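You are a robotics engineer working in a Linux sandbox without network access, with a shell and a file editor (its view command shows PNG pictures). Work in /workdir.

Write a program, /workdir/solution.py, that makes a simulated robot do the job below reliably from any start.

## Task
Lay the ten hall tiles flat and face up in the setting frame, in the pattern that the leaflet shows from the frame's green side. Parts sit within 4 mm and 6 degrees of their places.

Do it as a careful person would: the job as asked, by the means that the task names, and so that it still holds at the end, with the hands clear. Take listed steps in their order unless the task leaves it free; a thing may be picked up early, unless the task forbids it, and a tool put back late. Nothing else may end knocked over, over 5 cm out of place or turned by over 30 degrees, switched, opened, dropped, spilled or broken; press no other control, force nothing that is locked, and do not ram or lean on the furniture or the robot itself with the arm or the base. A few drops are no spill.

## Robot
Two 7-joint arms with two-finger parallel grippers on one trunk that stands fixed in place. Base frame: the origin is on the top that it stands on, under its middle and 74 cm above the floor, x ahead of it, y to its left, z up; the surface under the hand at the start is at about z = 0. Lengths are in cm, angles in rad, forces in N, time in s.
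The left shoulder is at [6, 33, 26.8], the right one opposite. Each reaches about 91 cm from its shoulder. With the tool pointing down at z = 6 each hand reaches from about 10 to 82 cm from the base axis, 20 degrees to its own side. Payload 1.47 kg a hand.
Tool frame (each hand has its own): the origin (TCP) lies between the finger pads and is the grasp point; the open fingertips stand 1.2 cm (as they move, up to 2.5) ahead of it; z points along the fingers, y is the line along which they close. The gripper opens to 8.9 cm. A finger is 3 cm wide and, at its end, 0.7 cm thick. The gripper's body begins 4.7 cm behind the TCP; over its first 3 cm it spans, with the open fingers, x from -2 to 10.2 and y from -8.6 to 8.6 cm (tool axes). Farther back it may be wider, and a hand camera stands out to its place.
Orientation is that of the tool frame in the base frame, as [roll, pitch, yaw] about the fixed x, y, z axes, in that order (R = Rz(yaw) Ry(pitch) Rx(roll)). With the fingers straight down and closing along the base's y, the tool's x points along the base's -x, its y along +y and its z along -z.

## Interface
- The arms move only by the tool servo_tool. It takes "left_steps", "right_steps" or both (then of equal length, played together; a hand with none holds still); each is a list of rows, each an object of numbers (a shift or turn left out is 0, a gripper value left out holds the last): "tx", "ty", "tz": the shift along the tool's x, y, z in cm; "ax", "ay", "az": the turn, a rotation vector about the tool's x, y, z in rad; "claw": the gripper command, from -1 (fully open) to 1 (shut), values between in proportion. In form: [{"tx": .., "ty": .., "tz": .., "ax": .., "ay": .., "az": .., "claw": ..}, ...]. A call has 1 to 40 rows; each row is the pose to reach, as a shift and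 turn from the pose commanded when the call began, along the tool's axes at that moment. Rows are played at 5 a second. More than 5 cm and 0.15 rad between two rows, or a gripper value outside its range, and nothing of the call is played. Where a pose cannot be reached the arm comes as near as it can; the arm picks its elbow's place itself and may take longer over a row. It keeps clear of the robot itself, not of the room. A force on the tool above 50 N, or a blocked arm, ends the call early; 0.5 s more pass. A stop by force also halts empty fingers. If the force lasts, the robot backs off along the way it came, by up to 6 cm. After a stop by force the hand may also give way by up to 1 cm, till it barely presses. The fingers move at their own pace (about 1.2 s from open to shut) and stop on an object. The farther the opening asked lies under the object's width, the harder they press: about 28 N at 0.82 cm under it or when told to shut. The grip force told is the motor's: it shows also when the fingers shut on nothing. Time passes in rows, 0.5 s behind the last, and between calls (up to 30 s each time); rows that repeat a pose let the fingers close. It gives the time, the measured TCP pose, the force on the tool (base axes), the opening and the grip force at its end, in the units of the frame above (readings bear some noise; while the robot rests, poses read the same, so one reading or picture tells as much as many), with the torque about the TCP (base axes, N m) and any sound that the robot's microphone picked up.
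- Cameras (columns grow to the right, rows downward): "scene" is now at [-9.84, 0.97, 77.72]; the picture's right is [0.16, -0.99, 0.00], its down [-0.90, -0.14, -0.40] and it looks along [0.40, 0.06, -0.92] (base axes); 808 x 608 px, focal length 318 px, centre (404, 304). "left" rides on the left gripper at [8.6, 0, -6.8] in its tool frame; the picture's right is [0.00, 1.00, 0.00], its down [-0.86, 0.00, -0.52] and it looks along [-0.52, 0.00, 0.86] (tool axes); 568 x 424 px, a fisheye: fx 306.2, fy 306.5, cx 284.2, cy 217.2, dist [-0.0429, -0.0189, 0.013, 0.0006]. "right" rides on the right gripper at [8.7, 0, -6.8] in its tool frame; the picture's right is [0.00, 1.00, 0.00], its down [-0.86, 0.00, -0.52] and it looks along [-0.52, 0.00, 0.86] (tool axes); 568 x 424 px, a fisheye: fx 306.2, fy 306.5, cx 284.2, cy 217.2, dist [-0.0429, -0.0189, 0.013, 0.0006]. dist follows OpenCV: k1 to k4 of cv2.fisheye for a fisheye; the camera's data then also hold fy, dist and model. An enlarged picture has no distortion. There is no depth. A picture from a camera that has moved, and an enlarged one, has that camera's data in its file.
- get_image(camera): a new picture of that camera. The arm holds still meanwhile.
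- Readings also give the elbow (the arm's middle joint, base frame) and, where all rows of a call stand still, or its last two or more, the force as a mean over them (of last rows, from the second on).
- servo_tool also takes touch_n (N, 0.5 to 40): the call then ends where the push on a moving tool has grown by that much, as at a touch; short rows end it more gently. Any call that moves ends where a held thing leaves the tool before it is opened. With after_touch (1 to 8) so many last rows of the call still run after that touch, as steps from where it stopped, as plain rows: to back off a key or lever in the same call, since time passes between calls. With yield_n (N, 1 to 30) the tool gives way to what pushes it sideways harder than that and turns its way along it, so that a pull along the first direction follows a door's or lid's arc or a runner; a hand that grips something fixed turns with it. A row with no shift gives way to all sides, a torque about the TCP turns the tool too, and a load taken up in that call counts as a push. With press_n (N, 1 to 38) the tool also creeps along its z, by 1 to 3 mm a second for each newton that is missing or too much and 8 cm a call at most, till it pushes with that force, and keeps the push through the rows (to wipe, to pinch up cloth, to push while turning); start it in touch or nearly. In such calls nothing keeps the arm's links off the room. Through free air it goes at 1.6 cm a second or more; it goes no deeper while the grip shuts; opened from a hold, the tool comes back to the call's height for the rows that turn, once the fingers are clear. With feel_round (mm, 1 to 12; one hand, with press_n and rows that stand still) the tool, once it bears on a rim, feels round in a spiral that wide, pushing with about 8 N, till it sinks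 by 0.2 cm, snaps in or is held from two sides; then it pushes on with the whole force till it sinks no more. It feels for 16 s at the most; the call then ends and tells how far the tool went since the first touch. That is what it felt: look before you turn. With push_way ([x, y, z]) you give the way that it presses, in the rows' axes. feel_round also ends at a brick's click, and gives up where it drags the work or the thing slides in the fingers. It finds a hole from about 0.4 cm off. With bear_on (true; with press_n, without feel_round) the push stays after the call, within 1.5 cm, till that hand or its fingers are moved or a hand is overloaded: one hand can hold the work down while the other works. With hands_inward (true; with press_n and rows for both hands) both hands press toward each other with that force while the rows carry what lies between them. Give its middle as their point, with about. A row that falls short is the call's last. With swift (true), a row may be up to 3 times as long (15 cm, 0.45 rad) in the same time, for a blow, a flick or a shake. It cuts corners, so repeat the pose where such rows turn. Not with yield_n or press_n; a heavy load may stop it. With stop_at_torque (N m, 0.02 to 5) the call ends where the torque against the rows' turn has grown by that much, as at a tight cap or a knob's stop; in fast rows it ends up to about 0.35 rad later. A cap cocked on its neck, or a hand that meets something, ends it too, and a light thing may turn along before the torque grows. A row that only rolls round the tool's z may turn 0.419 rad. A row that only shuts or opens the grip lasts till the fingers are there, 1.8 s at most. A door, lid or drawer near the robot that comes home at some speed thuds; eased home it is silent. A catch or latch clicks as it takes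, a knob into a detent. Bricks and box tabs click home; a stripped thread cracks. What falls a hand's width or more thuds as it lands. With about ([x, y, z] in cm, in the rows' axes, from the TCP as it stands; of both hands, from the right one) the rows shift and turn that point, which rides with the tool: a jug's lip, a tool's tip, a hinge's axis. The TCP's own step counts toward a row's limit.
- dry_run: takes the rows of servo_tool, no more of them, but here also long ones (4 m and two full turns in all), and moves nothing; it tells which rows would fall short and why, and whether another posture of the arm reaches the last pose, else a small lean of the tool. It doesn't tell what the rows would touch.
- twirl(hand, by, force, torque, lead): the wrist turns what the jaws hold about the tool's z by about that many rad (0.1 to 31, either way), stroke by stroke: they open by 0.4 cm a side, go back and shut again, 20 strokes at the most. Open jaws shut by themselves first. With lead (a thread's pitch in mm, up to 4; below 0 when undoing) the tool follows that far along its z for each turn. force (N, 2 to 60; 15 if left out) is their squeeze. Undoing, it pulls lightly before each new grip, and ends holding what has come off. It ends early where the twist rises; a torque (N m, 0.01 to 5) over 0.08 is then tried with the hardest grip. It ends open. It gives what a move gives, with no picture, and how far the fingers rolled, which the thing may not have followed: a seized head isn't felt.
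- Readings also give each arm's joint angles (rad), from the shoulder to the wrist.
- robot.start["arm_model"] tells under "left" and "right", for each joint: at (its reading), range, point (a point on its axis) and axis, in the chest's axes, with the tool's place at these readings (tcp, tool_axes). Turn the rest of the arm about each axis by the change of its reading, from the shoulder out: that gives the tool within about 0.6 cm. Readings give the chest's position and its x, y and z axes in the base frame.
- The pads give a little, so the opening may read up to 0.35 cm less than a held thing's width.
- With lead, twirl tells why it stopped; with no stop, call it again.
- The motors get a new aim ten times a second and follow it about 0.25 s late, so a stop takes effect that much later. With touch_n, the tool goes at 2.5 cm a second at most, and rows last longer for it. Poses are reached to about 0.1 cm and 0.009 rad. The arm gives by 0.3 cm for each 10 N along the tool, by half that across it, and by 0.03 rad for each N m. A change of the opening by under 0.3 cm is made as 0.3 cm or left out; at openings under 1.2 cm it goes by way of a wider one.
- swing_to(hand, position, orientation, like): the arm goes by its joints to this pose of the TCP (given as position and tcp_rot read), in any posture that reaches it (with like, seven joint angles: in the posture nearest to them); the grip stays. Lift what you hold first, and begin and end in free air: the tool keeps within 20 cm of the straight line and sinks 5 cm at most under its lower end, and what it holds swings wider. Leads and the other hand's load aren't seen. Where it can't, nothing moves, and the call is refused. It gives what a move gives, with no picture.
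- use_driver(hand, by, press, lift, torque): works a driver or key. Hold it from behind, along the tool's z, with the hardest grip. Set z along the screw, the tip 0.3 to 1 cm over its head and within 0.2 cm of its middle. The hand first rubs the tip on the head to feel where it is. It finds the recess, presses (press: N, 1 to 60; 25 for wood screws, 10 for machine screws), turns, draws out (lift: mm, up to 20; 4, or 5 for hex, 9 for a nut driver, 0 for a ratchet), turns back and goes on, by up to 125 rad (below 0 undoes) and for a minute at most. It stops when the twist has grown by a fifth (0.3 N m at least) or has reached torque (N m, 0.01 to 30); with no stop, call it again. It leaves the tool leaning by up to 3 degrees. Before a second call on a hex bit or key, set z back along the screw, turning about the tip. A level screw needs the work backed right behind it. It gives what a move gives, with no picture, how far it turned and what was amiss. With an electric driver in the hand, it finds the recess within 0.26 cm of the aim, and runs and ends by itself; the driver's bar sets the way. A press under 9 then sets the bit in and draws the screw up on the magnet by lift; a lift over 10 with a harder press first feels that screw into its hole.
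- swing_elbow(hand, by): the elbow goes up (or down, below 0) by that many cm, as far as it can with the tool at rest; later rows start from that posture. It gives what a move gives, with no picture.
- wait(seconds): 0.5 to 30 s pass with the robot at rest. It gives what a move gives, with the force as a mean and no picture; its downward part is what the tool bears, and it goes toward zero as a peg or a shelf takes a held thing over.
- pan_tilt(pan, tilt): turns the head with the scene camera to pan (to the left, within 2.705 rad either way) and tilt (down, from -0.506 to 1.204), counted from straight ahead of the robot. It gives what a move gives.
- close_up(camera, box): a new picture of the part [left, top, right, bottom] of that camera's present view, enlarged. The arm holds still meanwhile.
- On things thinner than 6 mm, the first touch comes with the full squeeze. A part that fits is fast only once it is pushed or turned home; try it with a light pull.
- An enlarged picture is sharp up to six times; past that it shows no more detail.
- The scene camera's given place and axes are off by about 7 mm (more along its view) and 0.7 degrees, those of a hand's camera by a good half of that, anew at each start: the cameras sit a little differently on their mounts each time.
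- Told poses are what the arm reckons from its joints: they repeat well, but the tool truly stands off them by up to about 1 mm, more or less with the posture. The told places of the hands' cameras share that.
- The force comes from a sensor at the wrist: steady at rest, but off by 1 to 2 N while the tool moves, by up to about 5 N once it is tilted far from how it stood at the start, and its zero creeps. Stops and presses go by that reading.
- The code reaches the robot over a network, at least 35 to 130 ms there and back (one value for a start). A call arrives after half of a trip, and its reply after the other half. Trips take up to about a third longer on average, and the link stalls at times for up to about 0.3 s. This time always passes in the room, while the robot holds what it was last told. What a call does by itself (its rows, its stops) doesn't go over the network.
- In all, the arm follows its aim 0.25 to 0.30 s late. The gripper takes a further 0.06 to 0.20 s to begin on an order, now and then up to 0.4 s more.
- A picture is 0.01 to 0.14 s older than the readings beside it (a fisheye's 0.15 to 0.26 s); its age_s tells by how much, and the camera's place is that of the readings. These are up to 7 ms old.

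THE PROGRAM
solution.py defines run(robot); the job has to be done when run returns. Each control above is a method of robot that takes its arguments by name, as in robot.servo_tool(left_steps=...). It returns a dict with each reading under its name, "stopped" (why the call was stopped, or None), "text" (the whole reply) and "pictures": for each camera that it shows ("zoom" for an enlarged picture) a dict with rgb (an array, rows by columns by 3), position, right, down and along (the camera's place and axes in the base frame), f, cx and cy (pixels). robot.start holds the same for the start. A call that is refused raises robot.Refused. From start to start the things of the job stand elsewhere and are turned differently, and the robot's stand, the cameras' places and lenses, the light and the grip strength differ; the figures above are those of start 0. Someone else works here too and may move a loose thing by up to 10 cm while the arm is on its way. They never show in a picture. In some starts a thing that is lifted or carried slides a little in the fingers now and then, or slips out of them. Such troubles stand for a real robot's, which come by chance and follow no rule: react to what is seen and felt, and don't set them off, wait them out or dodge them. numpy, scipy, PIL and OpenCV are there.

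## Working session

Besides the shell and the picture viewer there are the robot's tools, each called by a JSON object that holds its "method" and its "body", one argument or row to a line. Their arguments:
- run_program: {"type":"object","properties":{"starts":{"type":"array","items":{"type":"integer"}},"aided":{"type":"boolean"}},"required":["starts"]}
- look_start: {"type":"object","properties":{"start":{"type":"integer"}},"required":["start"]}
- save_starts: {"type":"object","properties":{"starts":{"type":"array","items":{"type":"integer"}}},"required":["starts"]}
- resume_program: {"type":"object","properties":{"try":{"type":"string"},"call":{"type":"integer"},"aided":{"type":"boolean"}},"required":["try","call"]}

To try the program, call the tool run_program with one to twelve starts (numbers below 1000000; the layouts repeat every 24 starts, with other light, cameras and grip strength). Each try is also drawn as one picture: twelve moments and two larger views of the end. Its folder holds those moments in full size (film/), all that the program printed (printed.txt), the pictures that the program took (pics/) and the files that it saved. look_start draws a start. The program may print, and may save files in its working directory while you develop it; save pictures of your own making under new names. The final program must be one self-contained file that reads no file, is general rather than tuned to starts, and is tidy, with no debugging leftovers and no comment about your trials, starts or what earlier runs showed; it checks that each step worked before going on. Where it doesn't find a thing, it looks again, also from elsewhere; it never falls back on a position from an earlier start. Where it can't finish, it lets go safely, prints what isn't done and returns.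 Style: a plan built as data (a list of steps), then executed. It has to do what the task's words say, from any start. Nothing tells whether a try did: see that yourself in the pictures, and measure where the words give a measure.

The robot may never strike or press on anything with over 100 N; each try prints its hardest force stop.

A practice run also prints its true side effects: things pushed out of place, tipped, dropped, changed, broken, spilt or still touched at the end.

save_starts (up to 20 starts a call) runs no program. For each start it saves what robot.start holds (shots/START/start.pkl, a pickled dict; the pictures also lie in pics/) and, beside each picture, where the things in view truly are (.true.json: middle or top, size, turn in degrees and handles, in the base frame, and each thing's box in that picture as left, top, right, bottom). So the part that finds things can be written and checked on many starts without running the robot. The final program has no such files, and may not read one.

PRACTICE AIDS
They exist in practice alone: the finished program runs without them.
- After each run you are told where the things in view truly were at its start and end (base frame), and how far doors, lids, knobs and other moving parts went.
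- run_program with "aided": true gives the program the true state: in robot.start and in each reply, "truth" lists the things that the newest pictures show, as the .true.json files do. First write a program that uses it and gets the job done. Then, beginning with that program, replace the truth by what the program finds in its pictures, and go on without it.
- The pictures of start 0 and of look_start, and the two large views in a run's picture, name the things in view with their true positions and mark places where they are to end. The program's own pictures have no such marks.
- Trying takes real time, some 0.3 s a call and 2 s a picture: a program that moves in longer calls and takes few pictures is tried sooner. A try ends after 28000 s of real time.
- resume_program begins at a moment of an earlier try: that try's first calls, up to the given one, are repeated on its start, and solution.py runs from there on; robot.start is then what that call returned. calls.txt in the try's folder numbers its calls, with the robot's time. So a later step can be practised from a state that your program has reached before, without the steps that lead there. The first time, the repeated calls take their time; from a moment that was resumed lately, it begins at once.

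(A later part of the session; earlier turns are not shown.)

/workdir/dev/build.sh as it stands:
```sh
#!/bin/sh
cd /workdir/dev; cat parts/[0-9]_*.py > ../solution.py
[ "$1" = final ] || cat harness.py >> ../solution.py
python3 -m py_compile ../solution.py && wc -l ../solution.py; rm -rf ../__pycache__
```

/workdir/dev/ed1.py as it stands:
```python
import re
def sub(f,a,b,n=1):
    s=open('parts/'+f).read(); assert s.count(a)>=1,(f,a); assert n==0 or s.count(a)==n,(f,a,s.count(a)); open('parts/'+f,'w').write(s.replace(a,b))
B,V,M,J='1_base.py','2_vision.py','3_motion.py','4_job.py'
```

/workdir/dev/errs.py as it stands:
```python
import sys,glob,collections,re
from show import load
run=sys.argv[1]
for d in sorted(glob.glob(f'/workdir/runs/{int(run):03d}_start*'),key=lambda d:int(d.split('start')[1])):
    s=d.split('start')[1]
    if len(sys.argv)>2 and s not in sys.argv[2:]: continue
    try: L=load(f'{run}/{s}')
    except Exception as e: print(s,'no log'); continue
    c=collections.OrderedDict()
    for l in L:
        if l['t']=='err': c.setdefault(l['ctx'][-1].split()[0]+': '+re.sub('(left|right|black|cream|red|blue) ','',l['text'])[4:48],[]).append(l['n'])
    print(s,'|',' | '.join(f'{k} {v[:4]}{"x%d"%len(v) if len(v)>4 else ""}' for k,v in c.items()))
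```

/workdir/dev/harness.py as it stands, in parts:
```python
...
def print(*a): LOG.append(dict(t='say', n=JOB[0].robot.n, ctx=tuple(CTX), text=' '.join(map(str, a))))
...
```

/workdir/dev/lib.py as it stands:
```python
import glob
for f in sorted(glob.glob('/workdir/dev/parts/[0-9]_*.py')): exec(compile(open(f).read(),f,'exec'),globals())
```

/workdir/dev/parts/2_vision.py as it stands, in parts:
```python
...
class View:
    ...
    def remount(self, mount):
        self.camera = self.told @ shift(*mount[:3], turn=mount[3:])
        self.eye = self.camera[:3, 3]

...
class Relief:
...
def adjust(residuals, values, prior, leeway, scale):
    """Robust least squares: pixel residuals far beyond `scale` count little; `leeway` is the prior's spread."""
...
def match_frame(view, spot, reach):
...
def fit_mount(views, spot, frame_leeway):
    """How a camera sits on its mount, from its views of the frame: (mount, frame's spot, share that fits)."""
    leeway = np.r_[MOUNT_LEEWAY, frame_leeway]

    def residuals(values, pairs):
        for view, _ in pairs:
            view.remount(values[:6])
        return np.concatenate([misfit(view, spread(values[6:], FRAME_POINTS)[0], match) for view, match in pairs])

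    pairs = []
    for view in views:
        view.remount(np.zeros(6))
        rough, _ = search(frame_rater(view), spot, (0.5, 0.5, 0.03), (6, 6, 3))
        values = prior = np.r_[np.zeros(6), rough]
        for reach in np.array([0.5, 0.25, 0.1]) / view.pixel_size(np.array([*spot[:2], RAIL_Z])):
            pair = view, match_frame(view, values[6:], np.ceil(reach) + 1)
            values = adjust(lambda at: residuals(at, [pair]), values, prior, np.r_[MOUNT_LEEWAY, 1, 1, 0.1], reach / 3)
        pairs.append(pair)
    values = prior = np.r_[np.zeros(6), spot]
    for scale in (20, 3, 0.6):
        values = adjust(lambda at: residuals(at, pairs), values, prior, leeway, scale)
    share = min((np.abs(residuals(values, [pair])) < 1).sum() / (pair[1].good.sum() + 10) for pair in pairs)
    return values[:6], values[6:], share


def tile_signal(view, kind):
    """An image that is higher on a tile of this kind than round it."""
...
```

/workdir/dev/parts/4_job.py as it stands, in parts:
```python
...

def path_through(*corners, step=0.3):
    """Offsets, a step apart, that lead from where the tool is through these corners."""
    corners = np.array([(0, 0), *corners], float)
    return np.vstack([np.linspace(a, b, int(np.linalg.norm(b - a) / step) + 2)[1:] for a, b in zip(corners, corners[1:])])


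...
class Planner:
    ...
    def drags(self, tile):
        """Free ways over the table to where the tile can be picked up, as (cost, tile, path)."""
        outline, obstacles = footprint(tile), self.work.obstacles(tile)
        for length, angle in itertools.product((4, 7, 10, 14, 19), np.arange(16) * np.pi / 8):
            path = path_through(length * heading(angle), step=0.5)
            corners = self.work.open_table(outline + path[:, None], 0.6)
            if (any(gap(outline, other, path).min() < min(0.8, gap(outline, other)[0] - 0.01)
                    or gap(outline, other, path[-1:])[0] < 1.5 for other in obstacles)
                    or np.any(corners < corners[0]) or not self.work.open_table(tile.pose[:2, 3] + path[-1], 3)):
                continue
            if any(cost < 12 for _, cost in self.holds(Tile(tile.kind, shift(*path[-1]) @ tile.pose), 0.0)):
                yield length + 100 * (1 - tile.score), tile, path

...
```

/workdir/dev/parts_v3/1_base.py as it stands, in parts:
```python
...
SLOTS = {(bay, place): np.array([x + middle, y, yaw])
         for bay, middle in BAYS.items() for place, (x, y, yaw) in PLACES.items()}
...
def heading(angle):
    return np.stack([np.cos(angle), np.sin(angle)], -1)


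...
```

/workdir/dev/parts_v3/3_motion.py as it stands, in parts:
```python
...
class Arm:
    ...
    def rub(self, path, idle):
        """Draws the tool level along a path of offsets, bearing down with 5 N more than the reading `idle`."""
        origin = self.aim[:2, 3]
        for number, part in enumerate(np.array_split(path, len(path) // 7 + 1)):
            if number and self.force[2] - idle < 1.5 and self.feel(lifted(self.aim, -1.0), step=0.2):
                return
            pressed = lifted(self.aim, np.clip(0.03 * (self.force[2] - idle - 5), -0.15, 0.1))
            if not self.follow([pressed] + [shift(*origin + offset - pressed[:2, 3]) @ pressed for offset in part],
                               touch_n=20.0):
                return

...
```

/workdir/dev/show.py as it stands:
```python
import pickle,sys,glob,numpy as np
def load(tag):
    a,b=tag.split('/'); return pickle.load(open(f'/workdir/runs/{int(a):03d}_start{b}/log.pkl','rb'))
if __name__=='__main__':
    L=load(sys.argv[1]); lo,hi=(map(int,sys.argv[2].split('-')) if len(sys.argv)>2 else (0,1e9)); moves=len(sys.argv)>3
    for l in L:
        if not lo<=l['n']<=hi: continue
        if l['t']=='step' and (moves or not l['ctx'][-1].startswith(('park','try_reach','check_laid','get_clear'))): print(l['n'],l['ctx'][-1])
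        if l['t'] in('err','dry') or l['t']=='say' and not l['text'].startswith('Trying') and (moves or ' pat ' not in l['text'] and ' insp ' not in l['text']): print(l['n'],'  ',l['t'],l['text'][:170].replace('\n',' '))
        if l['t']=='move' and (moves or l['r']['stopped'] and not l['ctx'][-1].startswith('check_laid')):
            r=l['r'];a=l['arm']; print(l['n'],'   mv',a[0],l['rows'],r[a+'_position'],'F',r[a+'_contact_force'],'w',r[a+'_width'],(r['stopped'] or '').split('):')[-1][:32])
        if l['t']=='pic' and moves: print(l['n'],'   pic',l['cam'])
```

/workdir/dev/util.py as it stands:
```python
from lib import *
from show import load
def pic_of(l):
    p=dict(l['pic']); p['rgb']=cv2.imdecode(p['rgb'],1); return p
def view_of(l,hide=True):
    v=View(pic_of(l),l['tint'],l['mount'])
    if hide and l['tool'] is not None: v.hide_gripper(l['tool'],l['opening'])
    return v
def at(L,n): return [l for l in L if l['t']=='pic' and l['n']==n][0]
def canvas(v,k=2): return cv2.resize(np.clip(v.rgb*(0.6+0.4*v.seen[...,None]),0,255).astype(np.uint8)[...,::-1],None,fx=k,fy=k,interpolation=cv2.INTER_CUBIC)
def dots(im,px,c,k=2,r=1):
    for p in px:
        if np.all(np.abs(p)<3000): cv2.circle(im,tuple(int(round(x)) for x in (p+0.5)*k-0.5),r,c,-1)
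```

```bash
cd /workdir/runs/021_start96; ls; cat printed.txt | head; cd /workdir/dev; python3 errs.py 021 2>&1 | cut -c1-220 | head -60
```

```text
calls.txt
film
film.png
log.pkl
pics
printed.txt
solution.py
laid 10 dry 54 cpu 25 setbacks 0 []
96 | 
97 | calibrate: hand's views of the frame disagree [37]
98 | take: arm did not get to the end of its move [49]
99 | take: arm did not get to the end of its move [127, 178]
100 | take: grip on the tile failed [151] | take: tile lies otherwise than it seemed [254]
101 | take: arm did not get to the end of its move [75] | set_in: tile slipped out of the fingers [260]
102 | set_in: arm was stopped on its way [102] | take: tile lies otherwise than it seemed [252]
103 | take: grip on the tile failed [46]
104 | take: tile lies otherwise than it seemed [220] | set_in: arm was stopped on its way [294]
105 | take: grip on the tile failed [193]
106 | take: arm did not get to the end of its move [127] | set_in: arm was stopped on its way [281]
107 | take: tile is not where it was [43]
```

View /workdir/runs/021_start102/film.png

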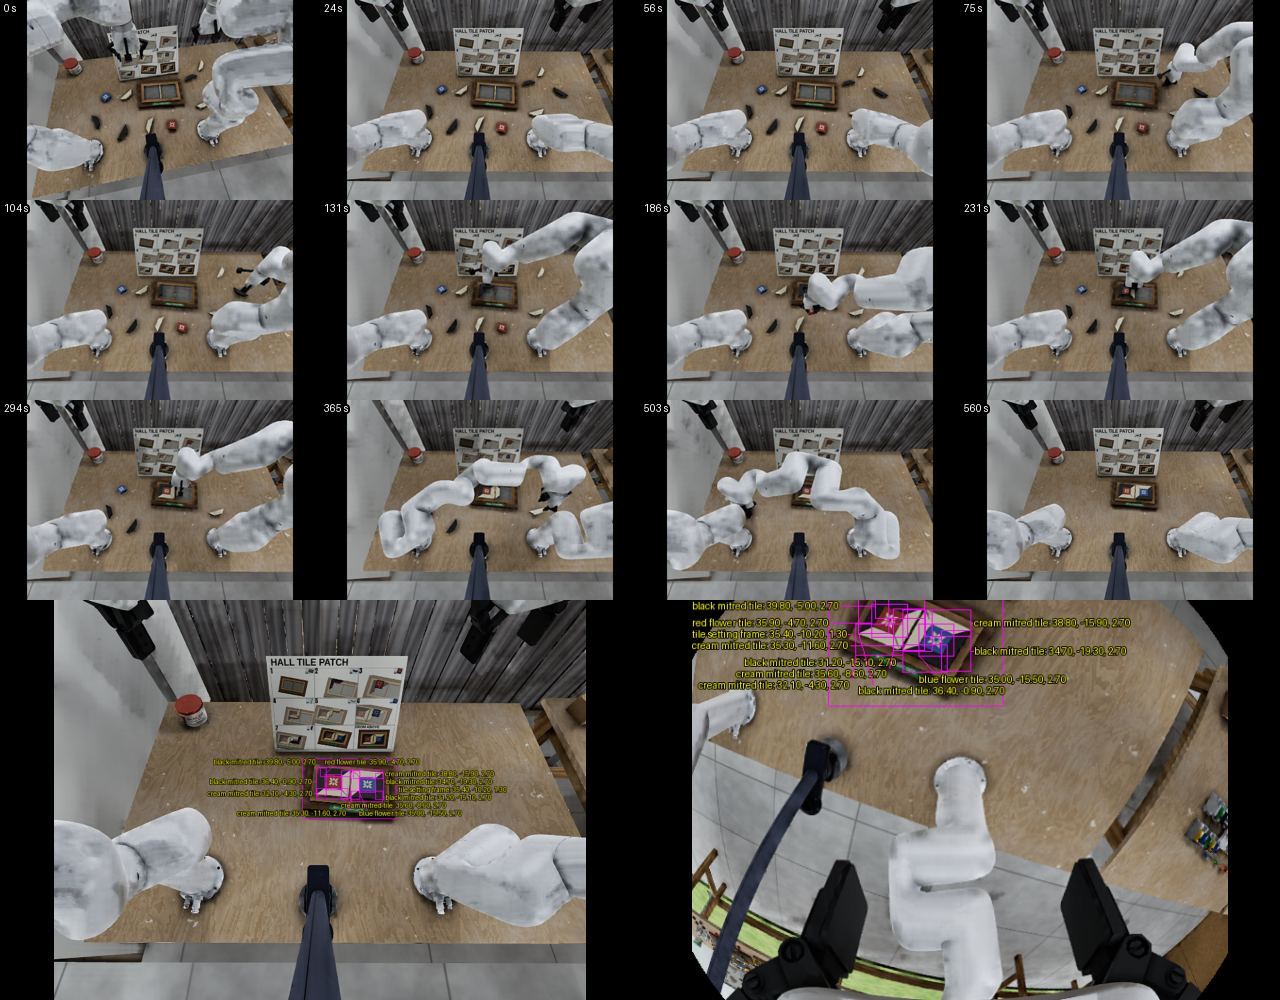

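```bash
cd /workdir/dev; cat > meas.py <<'EOF'
import sys,numpy as np
from lib import SLOTS
want=dict(zip(SLOTS,'k k r c c c c b k k'.split()))
# line: start | frame x y yaw | r k k c c b c c k k  (x y yaw each, told order)
for line in sys.stdin:
    if not line.strip(): continue
    v=[float(x) for x in line.replace('|',' ').replace(',',' ').split()]; s,f,T=v[0],v[1:4],np.array(v[4:]).reshape(10,3); kinds='rkkccbcckk'
    a=np.radians(f[2]); R=np.array([[np.cos(a),np.sin(a)],[-np.sin(a),np.cos(a)]]); P=(T[:,:2]-f[:2])@R.T
    out=[]
    for slot,spot in SLOTS.items():
        i=min((i for i in range(10) if kinds[i]==want[slot]),key=lambda i:np.linalg.norm(P[i]-spot[:2]))
        per=90 if kinds[i] in 'rb' else 360
        out.append((np.linalg.norm(P[i]-spot[:2]),abs((T[i,2]-f[2]-np.degrees(spot[2])+per/2)%per-per/2)))
    out=np.array(out); print(int(s),'worst %.2f cm %.0f deg'%tuple(out.max(0)),out[:,0].round(2).tolist())
EOF
python3 meas.py <<'EOF'
96|33.8 0.6 -89|33.8 6.1 91,33.8 9.9 -179,34.1 -8.7 2,33.9 2.2 1,33.8 -1.0 -178,33.9 -4.8 91,37.8 -4.7 91,30.0 5.9 -89,37.6 6.0 91,30.2 -5.1 -89
97|34.4 21.6 -6|28.9 22.3 174,43.7 20.6 84,39.5 17.2 -6,40.1 24.8 174,28.7 18.4 -6,39.9 21.1 84,36.0 21.5 -96,32.9 21.9 84,25.1 22.6 -96,29.5 26.0 174
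98|35.9 -9.8 -89|35.8 -4.3 -180,32.3 -15.3 -90,39.7 -4.1 91,36.1 -8.1 2,36.1 -11.3 -179,36.1 -15.1 90,32.0 -4.5 -89,40.0 -15.0 91,35.8 -0.5 -179,36.3 -18.9 0
99|30.1 -37.9 175|35.6 -38.5 85,39.4 -38.8 85,25.3 -33.7 175,36.0 -34.6 175,28.7 -37.9 85,24.9 -37.6 85,24.6 -41.4 -5,31.8 -38.2 -95,21.0 -37.4 -96,35.4 -42.3 -5
100|33.1 5.3 -88|33.1 10.9 2,36.8 10.9 92,32.8 14.6 -178,29.1 10.7 -87,33.1 7.0 2,33.4 -0.1 -89,37.1 0.2 92,33.2 3.8 -178,33.4 -4.0 2,29.5 -0.1 -89
101|29.4 20.9 -98|30.3 26.4 -98,30.8 30.2 172,28.4 11.8 -8,26.5 26.8 -98,29.8 22.6 -8,28.7 15.6 172,32.6 15.1 82,29.4 19.4 172,25.0 16.3 -97,34.1 26.0 82
102|35.4 -10.2 -96|35.9 -4.7 -97,31.2 -15.1 -95,39.8 -5.0 84,38.8 -15.9 84,35.6 -8.6 -6,35.0 -15.5 -6,35.3 -11.6 174,32.1 -4.3 -96,34.7 -19.3 -6,36.4 -0.9 174
103|26.1 -3.3 1|20.7 -3.3 -178,20.3 0.5 -179,31.5 -6.8 2,20.7 -7.1 2,24.5 -3.2 92,31.5 -3.0 2,27.6 -3.1 -89,31.3 0.8 -178,35.2 -2.8 91,16.8 -3.5 -89
104|34.4 -7.6 106|35.9 -12.9 16,31.8 1.1 -163,32.2 -13.9 -73,33.8 -6.3 16,34.7 -9.2 -164,32.9 -2.6 -164,39.5 -11.7 107,29.1 -3.7 -74,36.6 -1.6 107,37.2 -16.5 17
105|42.4 25.1 -68|40.3 30.2 -68,38.9 33.7 -157,40.8 18.8 -68,42.9 23.8 -158,42.0 26.6 23,44.4 20.3 22,48.0 21.8 112,36.8 28.8 -68,43.9 31.7 113,46.0 16.8 22
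106|32.7 23.8 -95|33.2 29.2 -96,32.1 14.6 -6,37.1 28.9 85,29.4 29.6 -95,36.1 18.1 85,32.4 18.5 85,33.0 25.4 -5,32.7 22.3 175,28.4 18.7 -95,33.7 33.1 175
107|40.8 -13.1 -45|37.0 -9.1 -46,39.7 -6.3 135,34.2 -6.5 -135,34.3 -12.0 -45,39.8 -11.7 45,44.6 -16.8 -45,47.4 -14.0 135,42.0 -14.1 -135,47.5 -19.4 45,42.1 -19.7 -45
EOF
grep -n -i "force\|stop" ../runs/021_start102/calls.txt | head -5; python3 show.py 21/102 95-125 m | cut -c1-230 | head -50
```

```text
96 worst 0.28 cm 1 deg [0.17, 0.08, 0.14, 0.14, 0.15, 0.06, 0.06, 0.01, 0.15, 0.28]
97 worst 0.19 cm 0 deg [0.11, 0.07, 0.19, 0.14, 0.1, 0.09, 0.1, 0.14, 0.11, 0.13]
98 worst 0.28 cm 1 deg [0.08, 0.24, 0.1, 0.27, 0.05, 0.18, 0.2, 0.14, 0.28, 0.16]
99 worst 0.33 cm 1 deg [0.13, 0.27, 0.18, 0.23, 0.2, 0.2, 0.25, 0.25, 0.33, 0.27]
100 worst 0.28 cm 1 deg [0.06, 0.08, 0.28, 0.16, 0.14, 0.07, 0.17, 0.11, 0.06, 0.14]
101 worst 0.32 cm 1 deg [0.18, 0.32, 0.21, 0.25, 0.16, 0.22, 0.16, 0.07, 0.29, 0.27]
102 worst 0.28 cm 1 deg [0.11, 0.23, 0.14, 0.07, 0.13, 0.15, 0.15, 0.18, 0.28, 0.2]
103 worst 0.37 cm 1 deg [0.06, 0.34, 0.09, 0.14, 0.16, 0.18, 0.2, 0.21, 0.37, 0.26]
104 worst 0.26 cm 1 deg [0.25, 0.05, 0.11, 0.17, 0.09, 0.26, 0.25, 0.19, 0.2, 0.25]
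105 worst 0.31 cm 1 deg [0.04, 0.16, 0.12, 0.19, 0.14, 0.16, 0.26, 0.21, 0.31, 0.16]
106 worst 0.21 cm 1 deg [0.21, 0.11, 0.04, 0.17, 0.11, 0.14, 0.04, 0.19, 0.21, 0.06]
107 worst 0.32 cm 1 deg [0.08, 0.26, 0.18, 0.32, 0.04, 0.14, 0.2, 0.12, 0.29, 0.21]
95    mv r 2 [12.6, -13.08, 5.05] F [0.0, -0.3, 0.1] w 7.35 
96    mv r 8 [12.57, -13.05, 3.23] F [0.2, -0.1, -0.1] w 7.35 
97    mv r 2 [12.57, -13.05, 3.24] F [-0.4, -0.6, 1.4] w 5.0 
98    mv r 0 [12.57, -13.05, 3.24] F [0.2, 0.1, 0.1] w 5.0 
99    pic right
100    mv r 3 [12.56, -13.13, 8.26] F [0.1, -0.1, -0.9] w 5.0 
100 set_in left-middle r/180/0.0
102    mv r 23 [22.73, -6.96, 8.15] F [-0.3, -0.3, 0.1] w 3.95  the held thing left the tool; t
102    err the right arm was stopped on its way
102 get_clear 
103    mv r 2 [22.71, -6.92, 10.96] F [0.1, -0.2, 0.0] w 3.95 
103 find_near red [22.7, -7.0] 0.45
103 park l
105    mv r 6 [21.31, -4.95, 12.91] F [-0.2, -0.3, 0.1] w 8.87 
106    mv r 0 [21.32, -4.94, 12.92] F [-0.3, 0.1, 0.1] w 8.87 
107    pic right
109    mv r 15 [21.41, -9.06, 13.02] F [-0.1, -0.2, 0.2] w 8.87 
110    mv r 0 [21.42, -9.04, 13.02] F [0.0, -0.2, 0.1] w 8.87 
111    pic right
113    mv r 15 [25.22, -7.29, 13.0] F [-0.1, -0.5, -0.1] w 8.87 
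114    mv r 0 [25.21, -7.29, 13.01] F [-0.1, -0.3, 0.0] w 8.87 
115    pic right
115 try_reach left-middle r/180/0.0
115 park l
116 take red(21.6,-7.4,1.6 t0 face s0.96) r/180/0.0
116 park l
118    mv r 21 [21.6, -7.41, 8.22] F [0.1, -0.2, 0.4] w 7.39 
119    mv r 0 [21.6, -7.39, 8.24] F [0.1, -0.1, 0.5] w 7.39 
120    pic right
121    mv r 2 [21.46, -7.37, 5.06] F [0.4, -0.1, 0.4] w 6.59 
122    mv r 8 [21.46, -7.36, 3.28] F [0.1, 0.0, 0.1] w 6.59 
123    mv r 2 [21.47, -7.36, 3.28] F [0.2, 0.1, 0.5] w 5.04 
124    mv r 0 [21.47, -7.36, 3.28] F [0.3, 0.0, 0.5] w 5.04 
125    pic right
```

```bash
cd /workdir/dev; python3 - <<'EOF'
from show import load
import numpy as np
for s in range(96,108):
    L=load(f'21/{s}')
    for l in L:
        if l['t']=='move' and l['r'].get('stopped') and 'touch' not in l['text'][:60] : print(s,l['n'],l['ctx'][-1],l['text'][:170].replace('\n',' '))
EOF
python3 show.py 21/102 | cut -c1-150 | grep -v "park\|try_reach" | head -70; cat t23.py
```

```text
96 63 check_laid left-left l 
96 89 check_laid left-far l 
96 114 check_laid left-middle l 
96 142 check_laid left-right l 
96 168 check_laid left-near l 
96 193 check_laid right-left l 
96 201 drag l cream(8.6,24.2,1.6 t0 face s0.91) T T 
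96 253 check_laid right-far r 
96 263 drag l blue(19.6,45.8,1.6 t0 face s0.93) T T 
96 291 check_laid right-middle l 
96 299 drag l black(21.1,-35.4,1.6 t0 face s1.00) T T 
96 327 check_laid right-right l 
96 335 drag l black(13.6,-21.3,1.6 t0 face s1.00) T T 
96 362 check_laid right-near l 
97 83 set_in left-left l/180/0.0 
97 84 set_in left-left l/180/0.0 
97 91 check_laid left-left l 
97 117 check_laid left-far l 
97 143 check_laid left-middle l 
97 168 check_laid left-right l 
97 196 check_laid left-near l 
97 223 check_laid right-left l 
97 249 check_laid right-far l 
97 276 check_laid right-middle l 
97 302 check_laid right-right l 
97 329 check_laid right-near l 
98 49 take black(33.3,11.2,1.6 t0 face s0.85) r/180/0.0 
98 88 check_laid left-left r 
98 114 check_laid left-far r 
98 147 check_laid left-middle r 
98 173 check_laid left-right r 
98 198 check_laid left-near r 
98 223 check_laid right-left r 
98 271 check_laid right-far l 
98 298 check_laid right-middle l 
98 328 check_laid right-right r 
98 336 drag r black(22.0,33.9,1.6 t0 face s0.99) T T 
98 363 check_laid right-near r 
99 56 set_in left-left r/0/0.0 
99 57 set_in left-left r/0/0.0 
99 62 check_laid left-left r 
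99 88 check_laid left-far r 
99 115 check_laid left-middle r 
99 127 take cream(13.4,-67.0,1.6 t0 face s0.94) r/180/0.0 
99 166 check_laid left-right r 
99 178 take cream(28.1,-81.6,1.6 t0 face s0.83) r/180/0.0 
99 215 check_laid left-near r 
99 240 check_laid right-left r 
99 248 drag r cream(5.5,-18.6,1.6 t0 face s0.98) T T 
99 278 check_laid right-far r 
99 304 check_laid right-middle r 
99 332 check_laid right-right r 
99 347 put_down r [24.0, -21.0, 3.1] 
99 396 check_laid right-near l 
100 62 check_laid left-left l 
100 82 set_in left-far l/0/0.0 
100 89 check_laid left-far l 
100 115 check_laid left-middle l 
100 142 check_laid left-right l 
100 238 check_laid left-near r 
100 246 drag r cream(20.7,-40.6,1.6 t0 face s0.99) T T 
100 262 drag r cream(22.1,-43.9,1.6 t0 face s1.00) T T 
100 290 check_laid right-left r 
100 304 drag r cream(19.9,38.0,1.6 t0 face s0.94) T T 
100 334 check_laid right-far r 
100 344 drag l blue(15.0,20.9,1.6 t0 face s0.99) T T 
100 375 check_laid right-middle r 
100 400 check_laid right-right r 
100 427 check_laid right-near r 
101 63 check_laid left-left l 
101 75 take black(39.6,-4.1,1.6 t0 face s0.78) l/0/0.0 
101 107 set_in left-far l/0/0.0 
101 113 check_laid left-far l 
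101 139 check_laid left-middle l 
101 165 check_laid left-right l 
101 190 check_laid left-near l 
101 215 check_laid right-left l 
101 241 check_laid right-far l 
101 260 set_in right-middle l/90/0.0 
101 278 settle right-middle l blue(28.4,15.5,3.5 t0 face s0.98) T T 
101 287 check_laid right-middle l 
101 337 check_laid right-right l 
101 345 drag l black(12.7,45.1,1.6 t0 face s0.99) T T 
101 347 drag l black(12.7,45.1,1.6 t0 face s0.99) T T 
101 364 drag l black(18.9,47.6,1.6 t0 face s1.00) T T 
101 391 check_laid right-near l 
102 62 check_laid left-left r 
102 82 set_in left-far r/0/0.0 
102 88 check_laid left-far r 
102 102 set_in left-middle r/180/0.0 
102 140 check_laid left-middle r 
102 165 check_laid left-right r 
102 190 check_laid left-near r 
102 215 check_laid right-left r 
102 223 drag r cream(21.9,-35.2,1.6 t0 face s0.96) T T 
102 224 drag r cream(21.9,-35.2,1.6 t0 face s0.96) T T 
102 260 drag l cream(22.6,-35.7,1.6 t0 face s1.00) T T 
102 288 check_laid right-far l 
102 315 check_laid right-middle l 
102 343 check_laid right-right r 
102 369 check_laid right-near r 
103 90 set_in left-left r/180/0.0 
103 91 set_in left-left r/180/0.0 
103 97 check_laid left-left r 
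103 123 check_laid left-far r 
103 149 check_laid left-middle r 
103 175 check_laid left-right r 
103 200 check_laid left-near r 
103 248 check_laid right-left l 
103 256 drag l cream(7.6,-20.2,1.6 t0 face s0.97) T T 
103 288 check_laid right-far l 
103 314 check_laid right-middle l 
103 342 check_laid right-right l 
103 353 drag r black(15.9,-43.7,1.6 t0 face s0.85) T T 
103 381 check_laid right-near r 
104 62 check_laid left-left r 
104 82 set_in left-far r/180/0.0 
104 83 set_in left-far r/180/0.0 
104 91 check_laid left-far r 
104 118 check_laid left-middle r 
104 146 check_laid left-right r 
104 171 check_laid left-near r 
104 203 check_laid right-left r 
104 211 drag r cream(17.3,-26.5,1.6 t0 face s0.98) T T 
104 262 set_in right-far l/0/0.0 
104 269 check_laid right-far l 
104 277 drag l blue(19.7,32.9,1.6 t0 face s0.98) T T 
104 294 set_in right-middle l/180/0.0 
104 327 set_in right-middle l/180/0.0 
104 335 check_laid right-middle l 
104 354 set_in right-right l/180/0.0 
104 355 set_in right-right l/180/0.0 
104 356 set_in right-right l/180/0.0 
104 359 set_in right-right l/180/0.0 
104 364 check_laid right-right l 
104 372 drag l black(5.7,17.9,1.6 t0 face s1.00) T T 
104 401 check_laid right-near l 
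105 63 check_laid left-left l 
105 89 check_laid left-far l 
105 126 put_down r [24.0, 24.0, 0.0] 
105 156 check_laid left-middle l 
105 184 check_laid left-right l 
105 243 check_laid left-near l 
105 270 check_laid right-left l 
105 296 check_laid right-far l 
105 323 check_laid right-middle l 
105 349 check_laid right-right l 
105 374 check_laid right-near l 
106 56 set_in left-left l/180/0.0 
106 63 check_laid left-left l 
106 89 check_laid left-far l 
106 115 check_laid left-middle l 
106 127 take cream(23.7,46.1,1.6 t0 face s0.94) l/0/0.0 
106 165 check_laid left-right l 
106 189 check_laid left-near l 
106 215 check_laid right-left l 
106 235 set_in right-far l/180/0.0 
106 241 check_laid right-far l 
106 267 check_laid right-middle l 
106 281 set_in right-right l/0/0.0 
106 331 check_laid right-right l 
106 356 check_laid right-near l 
107 68 check_laid left-left r 
107 94 check_laid left-far r 
107 120 check_laid left-middle r 
107 146 check_laid left-right r 
107 171 check_laid left-near r 
107 197 check_laid right-left r 
107 240 set_in right-far l/180/0.0 
107 246 check_laid right-far l 
107 272 check_laid right-middle l 
107 302 check_laid right-right r 
107 327 check_laid right-near r 
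0 leave_start 
3 survey 
8 read_leaflet 
10 calibrate r
33 survey 
39 take black(44.1,-33.2,1.6 t0 face s0.84) r/180/0.0
49 set_in left-left r/180/0.0
64 take black(36.0,-53.1,1.6 t0 face s0.93) r/0/0.0
74 set_in left-far r/0/0.0
82    mv r 8 [39.65, -5.3, 5.53] F [0.1, -0.5, -0.4] w 2.49  the force on the tool changed b
90 take red(12.6,-13.0,1.6 t0 face s0.91) r/90/0.0
100 set_in left-middle r/180/0.0
102    mv r 23 [22.73, -6.96, 8.15] F [-0.3, -0.3, 0.1] w 3.95  the held thing left the tool; t
102    err the right arm was stopped on its way
103 find_near red [22.7, -7.0] 0.45
116 take red(21.6,-7.4,1.6 t0 face s0.96) r/180/0.0
126 set_in left-middle r/180/0.0
142 take cream(37.5,11.3,1.6 t0 face s0.96) r/0/0.0
152 set_in left-right r/0/0.0
167 take cream(53.0,-44.4,1.6 t0 face s0.96) r/180/0.0
177 set_in left-near r/180/0.0
192 take cream(15.2,0.2,1.6 t0 face s0.99) r/0/0.0
202 set_in right-left r/0/0.0
216 drag r cream(21.9,-35.2,1.6 t0 face s0.96) T T
223    mv r 12 [21.97, -35.38, 4.08] F [0.0, 0.0, 0.0] w 0.0  the force on the tool changed b
224    mv r 6 [23.06, -35.78, 4.1] F [0.0, 0.0, 0.6] w 0.04  the force on the tool passed it
227 calibrate l
248 take cream(23.1,-35.8,1.6 t0 face s0.83) l/180/0.0
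252    err the cream tile lies otherwise than it seemed
253 drag l cream(22.6,-35.7,1.6 t0 face s1.00) T T
260    mv l 12 [22.6, -35.71, 4.02] F [0.0, 0.3, 0.5] w 0.0  the force on the tool changed b
264 take cream(26.5,-35.7,1.6 t0 face s1.00) l/180/0.0
274 set_in right-far l/180/0.0
290 take blue(38.5,25.2,1.6 t0 face s1.00) l/0/0.0
300 set_in right-middle l/0/0.0
319 take black(13.0,15.3,1.6 t0 face s0.96) r/0/0.0
329 set_in right-right r/0/0.0
345 take black(22.8,30.7,1.6 t0 face s0.98) r/180/0.0
355 set_in right-near r/180/0.0
370 inspect 
396    say All ten tiles are laid.
from util import *
import glob,sys
want=dict(zip(SLOTS,'black black red cream cream cream cream blue black black'.split())); E={s:[] for s in SLOTS}; P={s:[] for s in SLOTS}
for d in sorted(glob.glob('/workdir/runs/%s_start*'%sys.argv[1])):
    r,s=d.split('/')[-1].split('_start'); L=load(f'{int(r)}/{s}')
    if len(L[-1]['laid'])<10: continue
    truth={}
    for l in [l for l in L if l['t']=='pic'][-6:]:
        for t in l['truth'] or []: truth[tuple(t['centre'])]=t
    f=[t for t in truth.values() if 'frame' in t['name']]
    if not f: continue
    f=f[0]; F=np.linalg.inv(pose_at((*f['centre'][:2],L[-1]['frame'][2])))
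    for slot,spot in SLOTS.items():
        E[slot].append(min([carry(F,np.array(t['centre']))[:2]-spot[:2] for t in truth.values() if t['name'].startswith(want[slot])],key=np.linalg.norm)); P[slot].append(L[-1]['laid'][slot][:2]-spot[:2])
for s in SLOTS:
    e=np.array(E[s]); print(s,'believed',np.mean(P[s],0).round(2),'true',e.mean(0).round(2),'sd',e.std(0).round(2),'max %.2f'%np.linalg.norm(e,axis=1).max())
```

```bash
cd /workdir/dev; python3 - <<'EOF'
from show import load
import numpy as np
for s,lo,hi in ((102,220,226),(101,344,349),(100,244,250),(100,260,266)):
    L=load(f'21/{s}')
    for l in L:
        if l['t']=='move' and lo<=l['n']<=hi:
            a=l['arm']; r=l['r']
            print(s,l['n'],l['rows'],r[a+'_position'],r[a+'_contact_force'],r[a+'_ft_torque'],l['text'][:200].replace('\n',' '))
EOF
sed -n '224,226p' ../runs/021_start102/calls.txt | cut -c1-400
```

```text
102 221 2 [21.98, -35.39, 6.0] [-0.2, -0.2, -0.2] [0.01, -0.02, 0.02] 
102 222 2 [21.98, -35.38, 6.01] [-0.1, -0.1, -0.2] [0.01, 0.0, 0.01] 
102 223 12 [21.97, -35.38, 4.08] [0.0, 0.0, 0.0] [0.0, 0.0, 0.01] 
102 224 6 [23.06, -35.78, 4.1] [0.0, 0.0, 0.6] [0.04, 0.04, 0.0] 
102 225 3 [23.09, -35.76, 8.13] [-0.4, -0.1, -0.4] [0.01, -0.04, 0.01] 
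101 344 2 [12.53, 45.02, 5.91] [0.4, -0.8, 0.2] [0.14, 0.04, 0.0] 
101 345 13 [12.53, 45.1, 4.06] [-0.3, -0.9, 4.2] [0.03, 0.11, 0.02] 
101 346 6 [14.76, 45.96, 4.07] [0.6, -0.6, 0.2] [0.11, 0.06, -0.02] 
101 347 5 [14.74, 45.99, 4.07] [0.5, -0.2, 0.3] [0.08, 0.03, -0.01] 
101 348 6 [16.78, 46.89, 4.05] [-3.0, -1.6, 8.3] [-0.01, 0.12, -0.01] 
101 349 6 [18.91, 47.71, 4.05] [-1.1, -2.1, 4.9] [0.0, 0.11, 0.02] 
100 244 2 [20.68, -40.65, 5.89] [0.0, -0.1, -0.4] [-0.01, 0.01, 0.02] 
100 245 2 [20.69, -40.62, 5.94] [0.3, 0.2, -0.3] [-0.02, 0.05, -0.01] 
100 246 13 [20.74, -40.64, 4.06] [0.4, 0.2, 0.3] [0.03, 0.04, -0.01] 
100 247 5 [21.57, -42.42, 4.04] [-0.2, 2.2, 4.2] [0.08, 0.12, -0.02] 
100 248 5 [22.32, -44.31, 4.05] [1.2, 2.1, 3.4] [0.03, 0.09, -0.01] 
100 249 2 [22.28, -44.33, 7.95] [0.4, -0.2, -0.1] [0.03, 0.06, -0.02] 
100 260 2 [21.98, -43.97, 5.89] [0.2, -0.4, -0.1] [0.07, 0.03, 0.02] 
100 261 2 [21.99, -43.97, 5.92] [0.4, -0.3, 0.1] [0.05, 0.05, 0.02] 
100 262 12 [21.94, -44.0, 4.05] [-0.4, -0.7, 2.6] [0.02, 0.02, 0.02] 
100 263 6 [24.19, -44.03, 4.03] [-1.7, -0.8, 4.1] [0.01, 0.04, 0.01] 
100 264 5 [25.93, -44.02, 4.03] [-1.8, -0.4, 4.4] [0.01, 0.06, 0.02] 
100 265 3 [25.91, -44.04, 7.99] [0.4, -0.3, -0.1] [0.06, 0.06, 0.01] 
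224 327.3 s servo_tool
225 328.6 s servo_tool
226 328.8 s dry_run
```

```bash
cd /workdir/dev; for a in "100 143-175" "103 38-62" "105 186-215"; do set -- $a; echo "== $1"; python3 show.py 21/$1 $2 m | cut -c1-130 | grep -v "park\|try_reach\|pic \| 0 \[" | head -16; done; python3 show.py 21/97 9-45 | cut -c1-150 | head; cat pics.py
```

```text
== 100
143    mv l 2 [33.07, 6.95, 8.51] F [0.2, -0.4, -0.2] w 0.0 
144 take cream(27.7,-35.5,1.6 t0 face s0.94) l/0/0.0
146    mv l 14 [27.92, -35.37, 8.62] F [0.3, 0.2, 0.6] w 4.93 
149    mv l 2 [26.61, -35.4, 5.34] F [0.1, 0.0, 0.0] w 4.93 
150    mv l 8 [26.66, -35.37, 3.53] F [0.2, 0.0, 0.3] w 4.93 
151    mv l 2 [26.65, -35.37, 3.54] F [0.2, 0.1, 0.1] w 1.52 
151    err the grip on the cream tile failed
151 get_clear 
152    mv l 2 [26.65, -35.37, 3.53] F [0.2, 0.0, 0.0] w 2.11 
153    mv l 4 [26.61, -35.38, 11.02] F [0.1, -0.1, 0.1] w 2.11 
153 find_near cream [26.6, -35.4] 0.45
155    mv l 24 [26.12, 24.23, 56.29] F [-0.1, 0.0, 0.1] w 2.11 
155 calibrate r
157    mv r 17 [31.65, 8.02, 15.08] F [0.1, -0.2, -0.2] w 2.99 
161    mv r 19 [32.93, 2.75, 11.02] F [0.4, -0.1, 0.1] w 2.99 
165    mv r 13 [30.4, 9.69, 10.95] F [0.6, -0.4, -0.2] w 2.99 
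== 103
39 take black(39.8,-36.6,1.6 t0 face s0.88) r/180/0.0
41    mv r 15 [39.59, -36.87, 8.49] F [0.0, 0.7, 0.4] w 4.88 
44    mv r 2 [39.91, -36.79, 5.23] F [0.0, 0.0, 0.2] w 4.88 
45    mv r 8 [39.88, -36.78, 3.44] F [-0.3, 0.1, -0.4] w 4.88 
46    mv r 2 [39.88, -36.8, 3.53] F [-0.3, 0.0, -0.1] w 1.48 
46    err the grip on the black tile failed
46 get_clear 
47    mv r 2 [39.88, -36.8, 3.53] F [-0.1, 0.1, -0.1] w 2.07 
48    mv r 4 [39.88, -36.78, 11.03] F [0.0, 0.3, -0.2] w 2.07 
48 find_near black [39.8, -36.8] 0.45
50    mv r 13 [40.74, -39.22, 12.98] F [0.1, 0.2, -0.1] w 8.88 
54    mv r 15 [37.34, -36.52, 13.0] F [-0.2, -0.3, -0.2] w 8.88 
58    mv r 15 [41.13, -34.65, 12.99] F [-0.1, 0.2, -0.1] w 8.88 
62    mv r 3 [47.07, -41.85, 13.08] F [0.1, -0.1, 0.1] w 8.88 
== 105
186 take cream(70.9,32.1,1.6 t0 face s1.00) l/0/0.0
188    mv l 10 [70.86, 31.94, 8.49] F [0.1, -0.1, 0.4] w 4.88 
191    mv l 2 [71.06, 32.17, 5.23] F [0.0, 0.0, 0.2] w 4.88 
192    mv l 8 [71.04, 32.19, 3.42] F [0.3, 0.0, 0.3] w 4.88 
193    mv l 2 [71.04, 32.19, 3.43] F [0.2, 0.2, 0.3] w 1.48 
193    err the grip on the cream tile failed
193 get_clear 
194    mv l 2 [71.04, 32.19, 3.42] F [0.4, 0.2, 0.2] w 2.08 
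195    mv l 4 [71.03, 32.13, 11.01] F [-0.1, 0.1, 0.4] w 2.08 
195 find_near cream [70.9, 32.1] 0.45
197    mv l 9 [72.11, 34.38, 12.99] F [0.0, 0.2, 0.1] w 8.88 
201    mv l 16 [68.36, 32.14, 13.01] F [0.1, 0.3, 0.3] w 8.88 
205    mv l 16 [71.97, 29.96, 12.94] F [-0.1, 0.1, -0.1] w 8.88 
209    mv l 3 [73.57, 22.43, 13.08] F [0.0, 0.2, 0.0] w 8.88 
213    mv l 16 [70.44, 25.14, 12.97] F [0.0, 0.0, 0.4] w 8.88 
10 calibrate l
30 survey 
37    err the left hand's views of the frame disagree
37 calibrate l
# usage: pics.py 12/1:286 12/0:427 ...  -> /tmp/a.png with held tile (green) and laid tiles (yellow) drawn
from util import *
import sys
ims=[]; cache={}
plain='-p' in sys.argv
for a in [a for a in sys.argv[1:] if a[0]!='-']:
    tag,n=a.split(':'); L=cache.get(tag) or cache.setdefault(tag,load(tag)); l=[l for l in L if l['t']=='pic' and l['n']>=int(n)][0]; v=view_of(l); v.seen[:]=1; k=1.6; im=canvas(v,k)
    pat=L[-1]['pattern']
    if l['load'] and not plain:
        dots(im,v.pixels(carry(l['tool']@l['held'],raised(rim(OUTLINE[l['load']],0.3,0)[0],0))),(0,255,0),k)
    for slot,spot in l['laid'].items() if not plain else ():
        dots(im,v.pixels(carry(pose_at(l['frame'])@pose_at(spot,LAID_Z),raised(rim(OUTLINE[pat[slot]],0.4,0)[0],0))),(0,255,255),k)
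    cv2.putText(im,tag+':%d'%l['n'],(10,30),0,1,(255,255,255),2); ims.append(cv2.resize(im,(908,678) if len(sys.argv)<7 else (680,508)))
w=2 if len(sys.argv)<7 else 3
while len(ims)%w and len(ims)>1: ims.append(ims[0]*0)
cv2.imwrite('/tmp/a.png',np.vstack([np.hstack(ims[i:i+w]) for i in range(0,len(ims),w)]))
```

```bash
cd /workdir/dev; cat > t33.py <<'EOF'
# share of every calibration
from util import *
import glob,sys
from multiprocessing import Pool
def one(d):
    r,s=d.split('/')[-1].split('_start'); L=load(f'{int(r)}/{s}'); out=[]
    for i,l in enumerate(L):
        if l['t']=='step' and l['ctx'][-1].startswith('calibrate'):
            pics=[]
            for m in L[i+1:]:
                if m['ctx'][:len(l['ctx'])]!=l['ctx'] or m['t']=='step' and m['ctx']==l['ctx']: break
                if m['t']=='pic' and m['ctx']==l['ctx']: pics.append(m)
            mount,frame,share=fit_mount([view_of(p) for p in pics],pics[0]['frame'],(2,2,0.1))
            out.append('%d:%d views share %.2f moved %s'%(l['n'],len(pics),share,(frame-pics[0]['frame']).round(2)))
    return s+' '+' | '.join(out)
if __name__=='__main__': print('\n'.join(Pool(2).map(one,sorted(glob.glob('/workdir/runs/%s_start*'%sys.argv[1])))))
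EOF
python3 t33.py 021; python3 pics.py 21/97:11 21/97:16 21/97:20 21/97:24 21/97:28 21/97:38 -p
```

```text
100 10:5 views share 0.94 moved [-0.38 -0.03 -0.01] | 155:5 views share 0.94 moved [-0.01  0.02 -0.01]
101 10:5 views share 0.96 moved [-0.03 -0.14 -0.  ]
102 10:5 views share 0.96 moved [ 0.57 -0.6   0.01] | 227:5 views share 0.95 moved [-0.01  0.01  0.01]
103 10:5 views share 0.93 moved [-0.04 -0.15 -0.01] | 204:5 views share 0.90 moved [0.02 0.06 0.  ]
104 10:5 views share 0.94 moved [ 0.04 -0.97 -0.02] | 223:5 views share 0.93 moved [ 0.01 -0.02  0.  ]
105 10:5 views share 0.95 moved [-0.6  -0.37  0.  ] | 92:5 views share 0.95 moved [ 0.05  0.03 -0.  ]
106 10:5 views share 0.95 moved [-0.13 -0.34  0.  ]
107 10:5 views share 0.95 moved [ 0.44 -0.75  0.  ] | 200:5 views share 0.94 moved [-0.03  0.05  0.  ]
96 10:5 views share 0.95 moved [1.69 0.1  0.01] | 208:5 views share 0.94 moved [-0.07 -0.03 -0.  ]
97 10:5 views share 0.02 moved [-0.26 -0.22 -0.01] | 37:5 views share 0.95 moved [-0.35 -0.15 -0.02]
98 10:5 views share 0.95 moved [-0.15  0.53  0.01] | 226:5 views share 0.86 moved [-0.15 -0.09 -0.  ]
99 10:5 views share 0.65 moved [0.45 0.13 0.01] | 352:5 views share 0.84 moved [-0.13  0.05 -0.01]
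```

View /tmp/a.png

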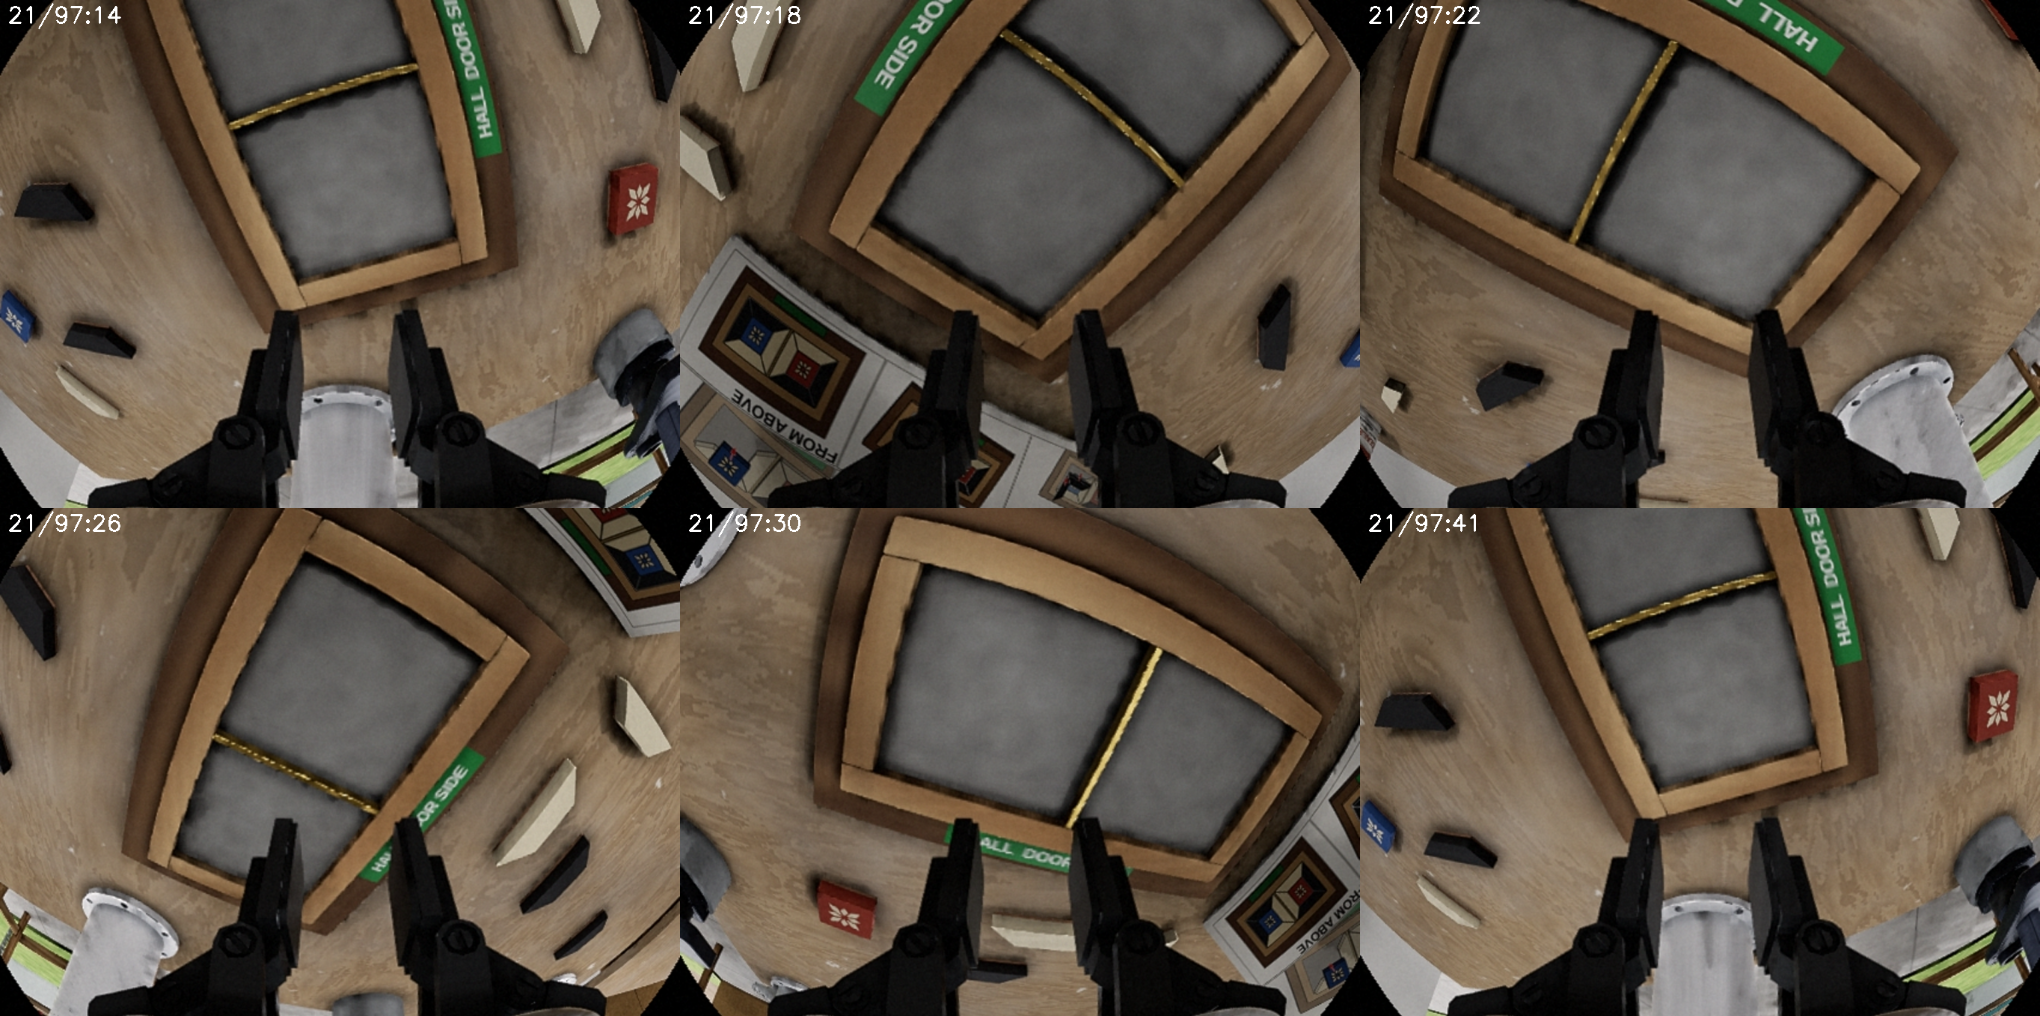

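```bash
cd /workdir/dev; cat > /tmp/e.py <<'EOF'
exec(open('ed1.py').read())
sub(V,'''        values = adjust(lambda at: residuals(at, pairs), values, prior, leeway, scale)
    share''','''        values = adjust(lambda at: residuals(at, pairs), values, prior, leeway, scale)
    for view in views:
        view.remount(values[:6])
    pairs = [(view, match_frame(view, values[6:], 4)) for view in views]
    values = adjust(lambda at: residuals(at, pairs), values, prior, leeway, 0.6)
    share''')
sub(J,"path = path_through(length * heading(angle), step=0.5)","path = path_through(length * heading(angle))")
sub(J,'''def path_through(*corners, step=0.3):
    """Offsets, a step apart, that lead from where the tool is through these corners."""
    corners = np.array([(0, 0), *corners], float)
    return np.vstack([np.linspace(a, b, int(np.linalg.norm(b - a) / step) + 2)[1:] for a, b in zip(corners, corners[1:])])
''','''def path_through(*corners):
    """Offsets, a short step apart, that lead from where the tool is through these corners."""
    legs = itertools.pairwise(np.array([(0, 0), *corners], float))
    return np.vstack([np.linspace(a, b, int(np.linalg.norm(b - a) / 0.3) + 2)[1:] for a, b in legs])
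''')
sub(M,"touch_n=20.0","touch_n=16.0")
sub(M,"np.array_split(path, len(path) // 7 + 1)","np.array_split(path, len(path) // 9 + 1)")
EOF
python3 /tmp/e.py; python3 --version; cat lib.py; ./build.sh; python3 t33.py 021; grep -n "python\|Python" ../runs/0*/printed.txt | head -3
```

```text
Python 3.13.15
import glob
for f in sorted(glob.glob('/workdir/dev/parts/[0-9]_*.py')): exec(compile(open(f).read(),f,'exec'),globals())
2079 ../solution.py
100 10:5 views share 0.94 moved [-0.38 -0.03 -0.01] | 155:5 views share 0.94 moved [-0.01  0.02 -0.01]
101 10:5 views share 0.95 moved [-0.03 -0.14 -0.  ]
102 10:5 views share 0.95 moved [ 0.57 -0.6   0.01] | 227:5 views share 0.95 moved [-0.01  0.01  0.01]
103 10:5 views share 0.93 moved [-0.04 -0.15 -0.01] | 204:5 views share 0.90 moved [0.02 0.06 0.  ]
104 10:5 views share 0.94 moved [ 0.04 -0.97 -0.02] | 223:5 views share 0.93 moved [ 0.01 -0.02  0.  ]
105 10:5 views share 0.95 moved [-0.6  -0.37  0.  ] | 92:5 views share 0.95 moved [ 0.05  0.03 -0.  ]
106 10:5 views share 0.95 moved [-0.13 -0.34  0.  ]
107 10:5 views share 0.95 moved [ 0.44 -0.75  0.  ] | 200:5 views share 0.95 moved [-0.03  0.05  0.  ]
96 10:5 views share 0.95 moved [1.69 0.1  0.01] | 208:5 views share 0.94 moved [-0.07 -0.03 -0.  ]
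97 10:5 views share 0.95 moved [-0.26 -0.21 -0.01] | 37:5 views share 0.95 moved [-0.35 -0.15 -0.02]
98 10:5 views share 0.95 moved [-0.15  0.53  0.01] | 226:5 views share 0.86 moved [-0.15 -0.09 -0.  ]
99 10:5 views share 0.92 moved [0.46 0.13 0.01] | 352:5 views share 0.89 moved [-0.13  0.05 -0.01]
```

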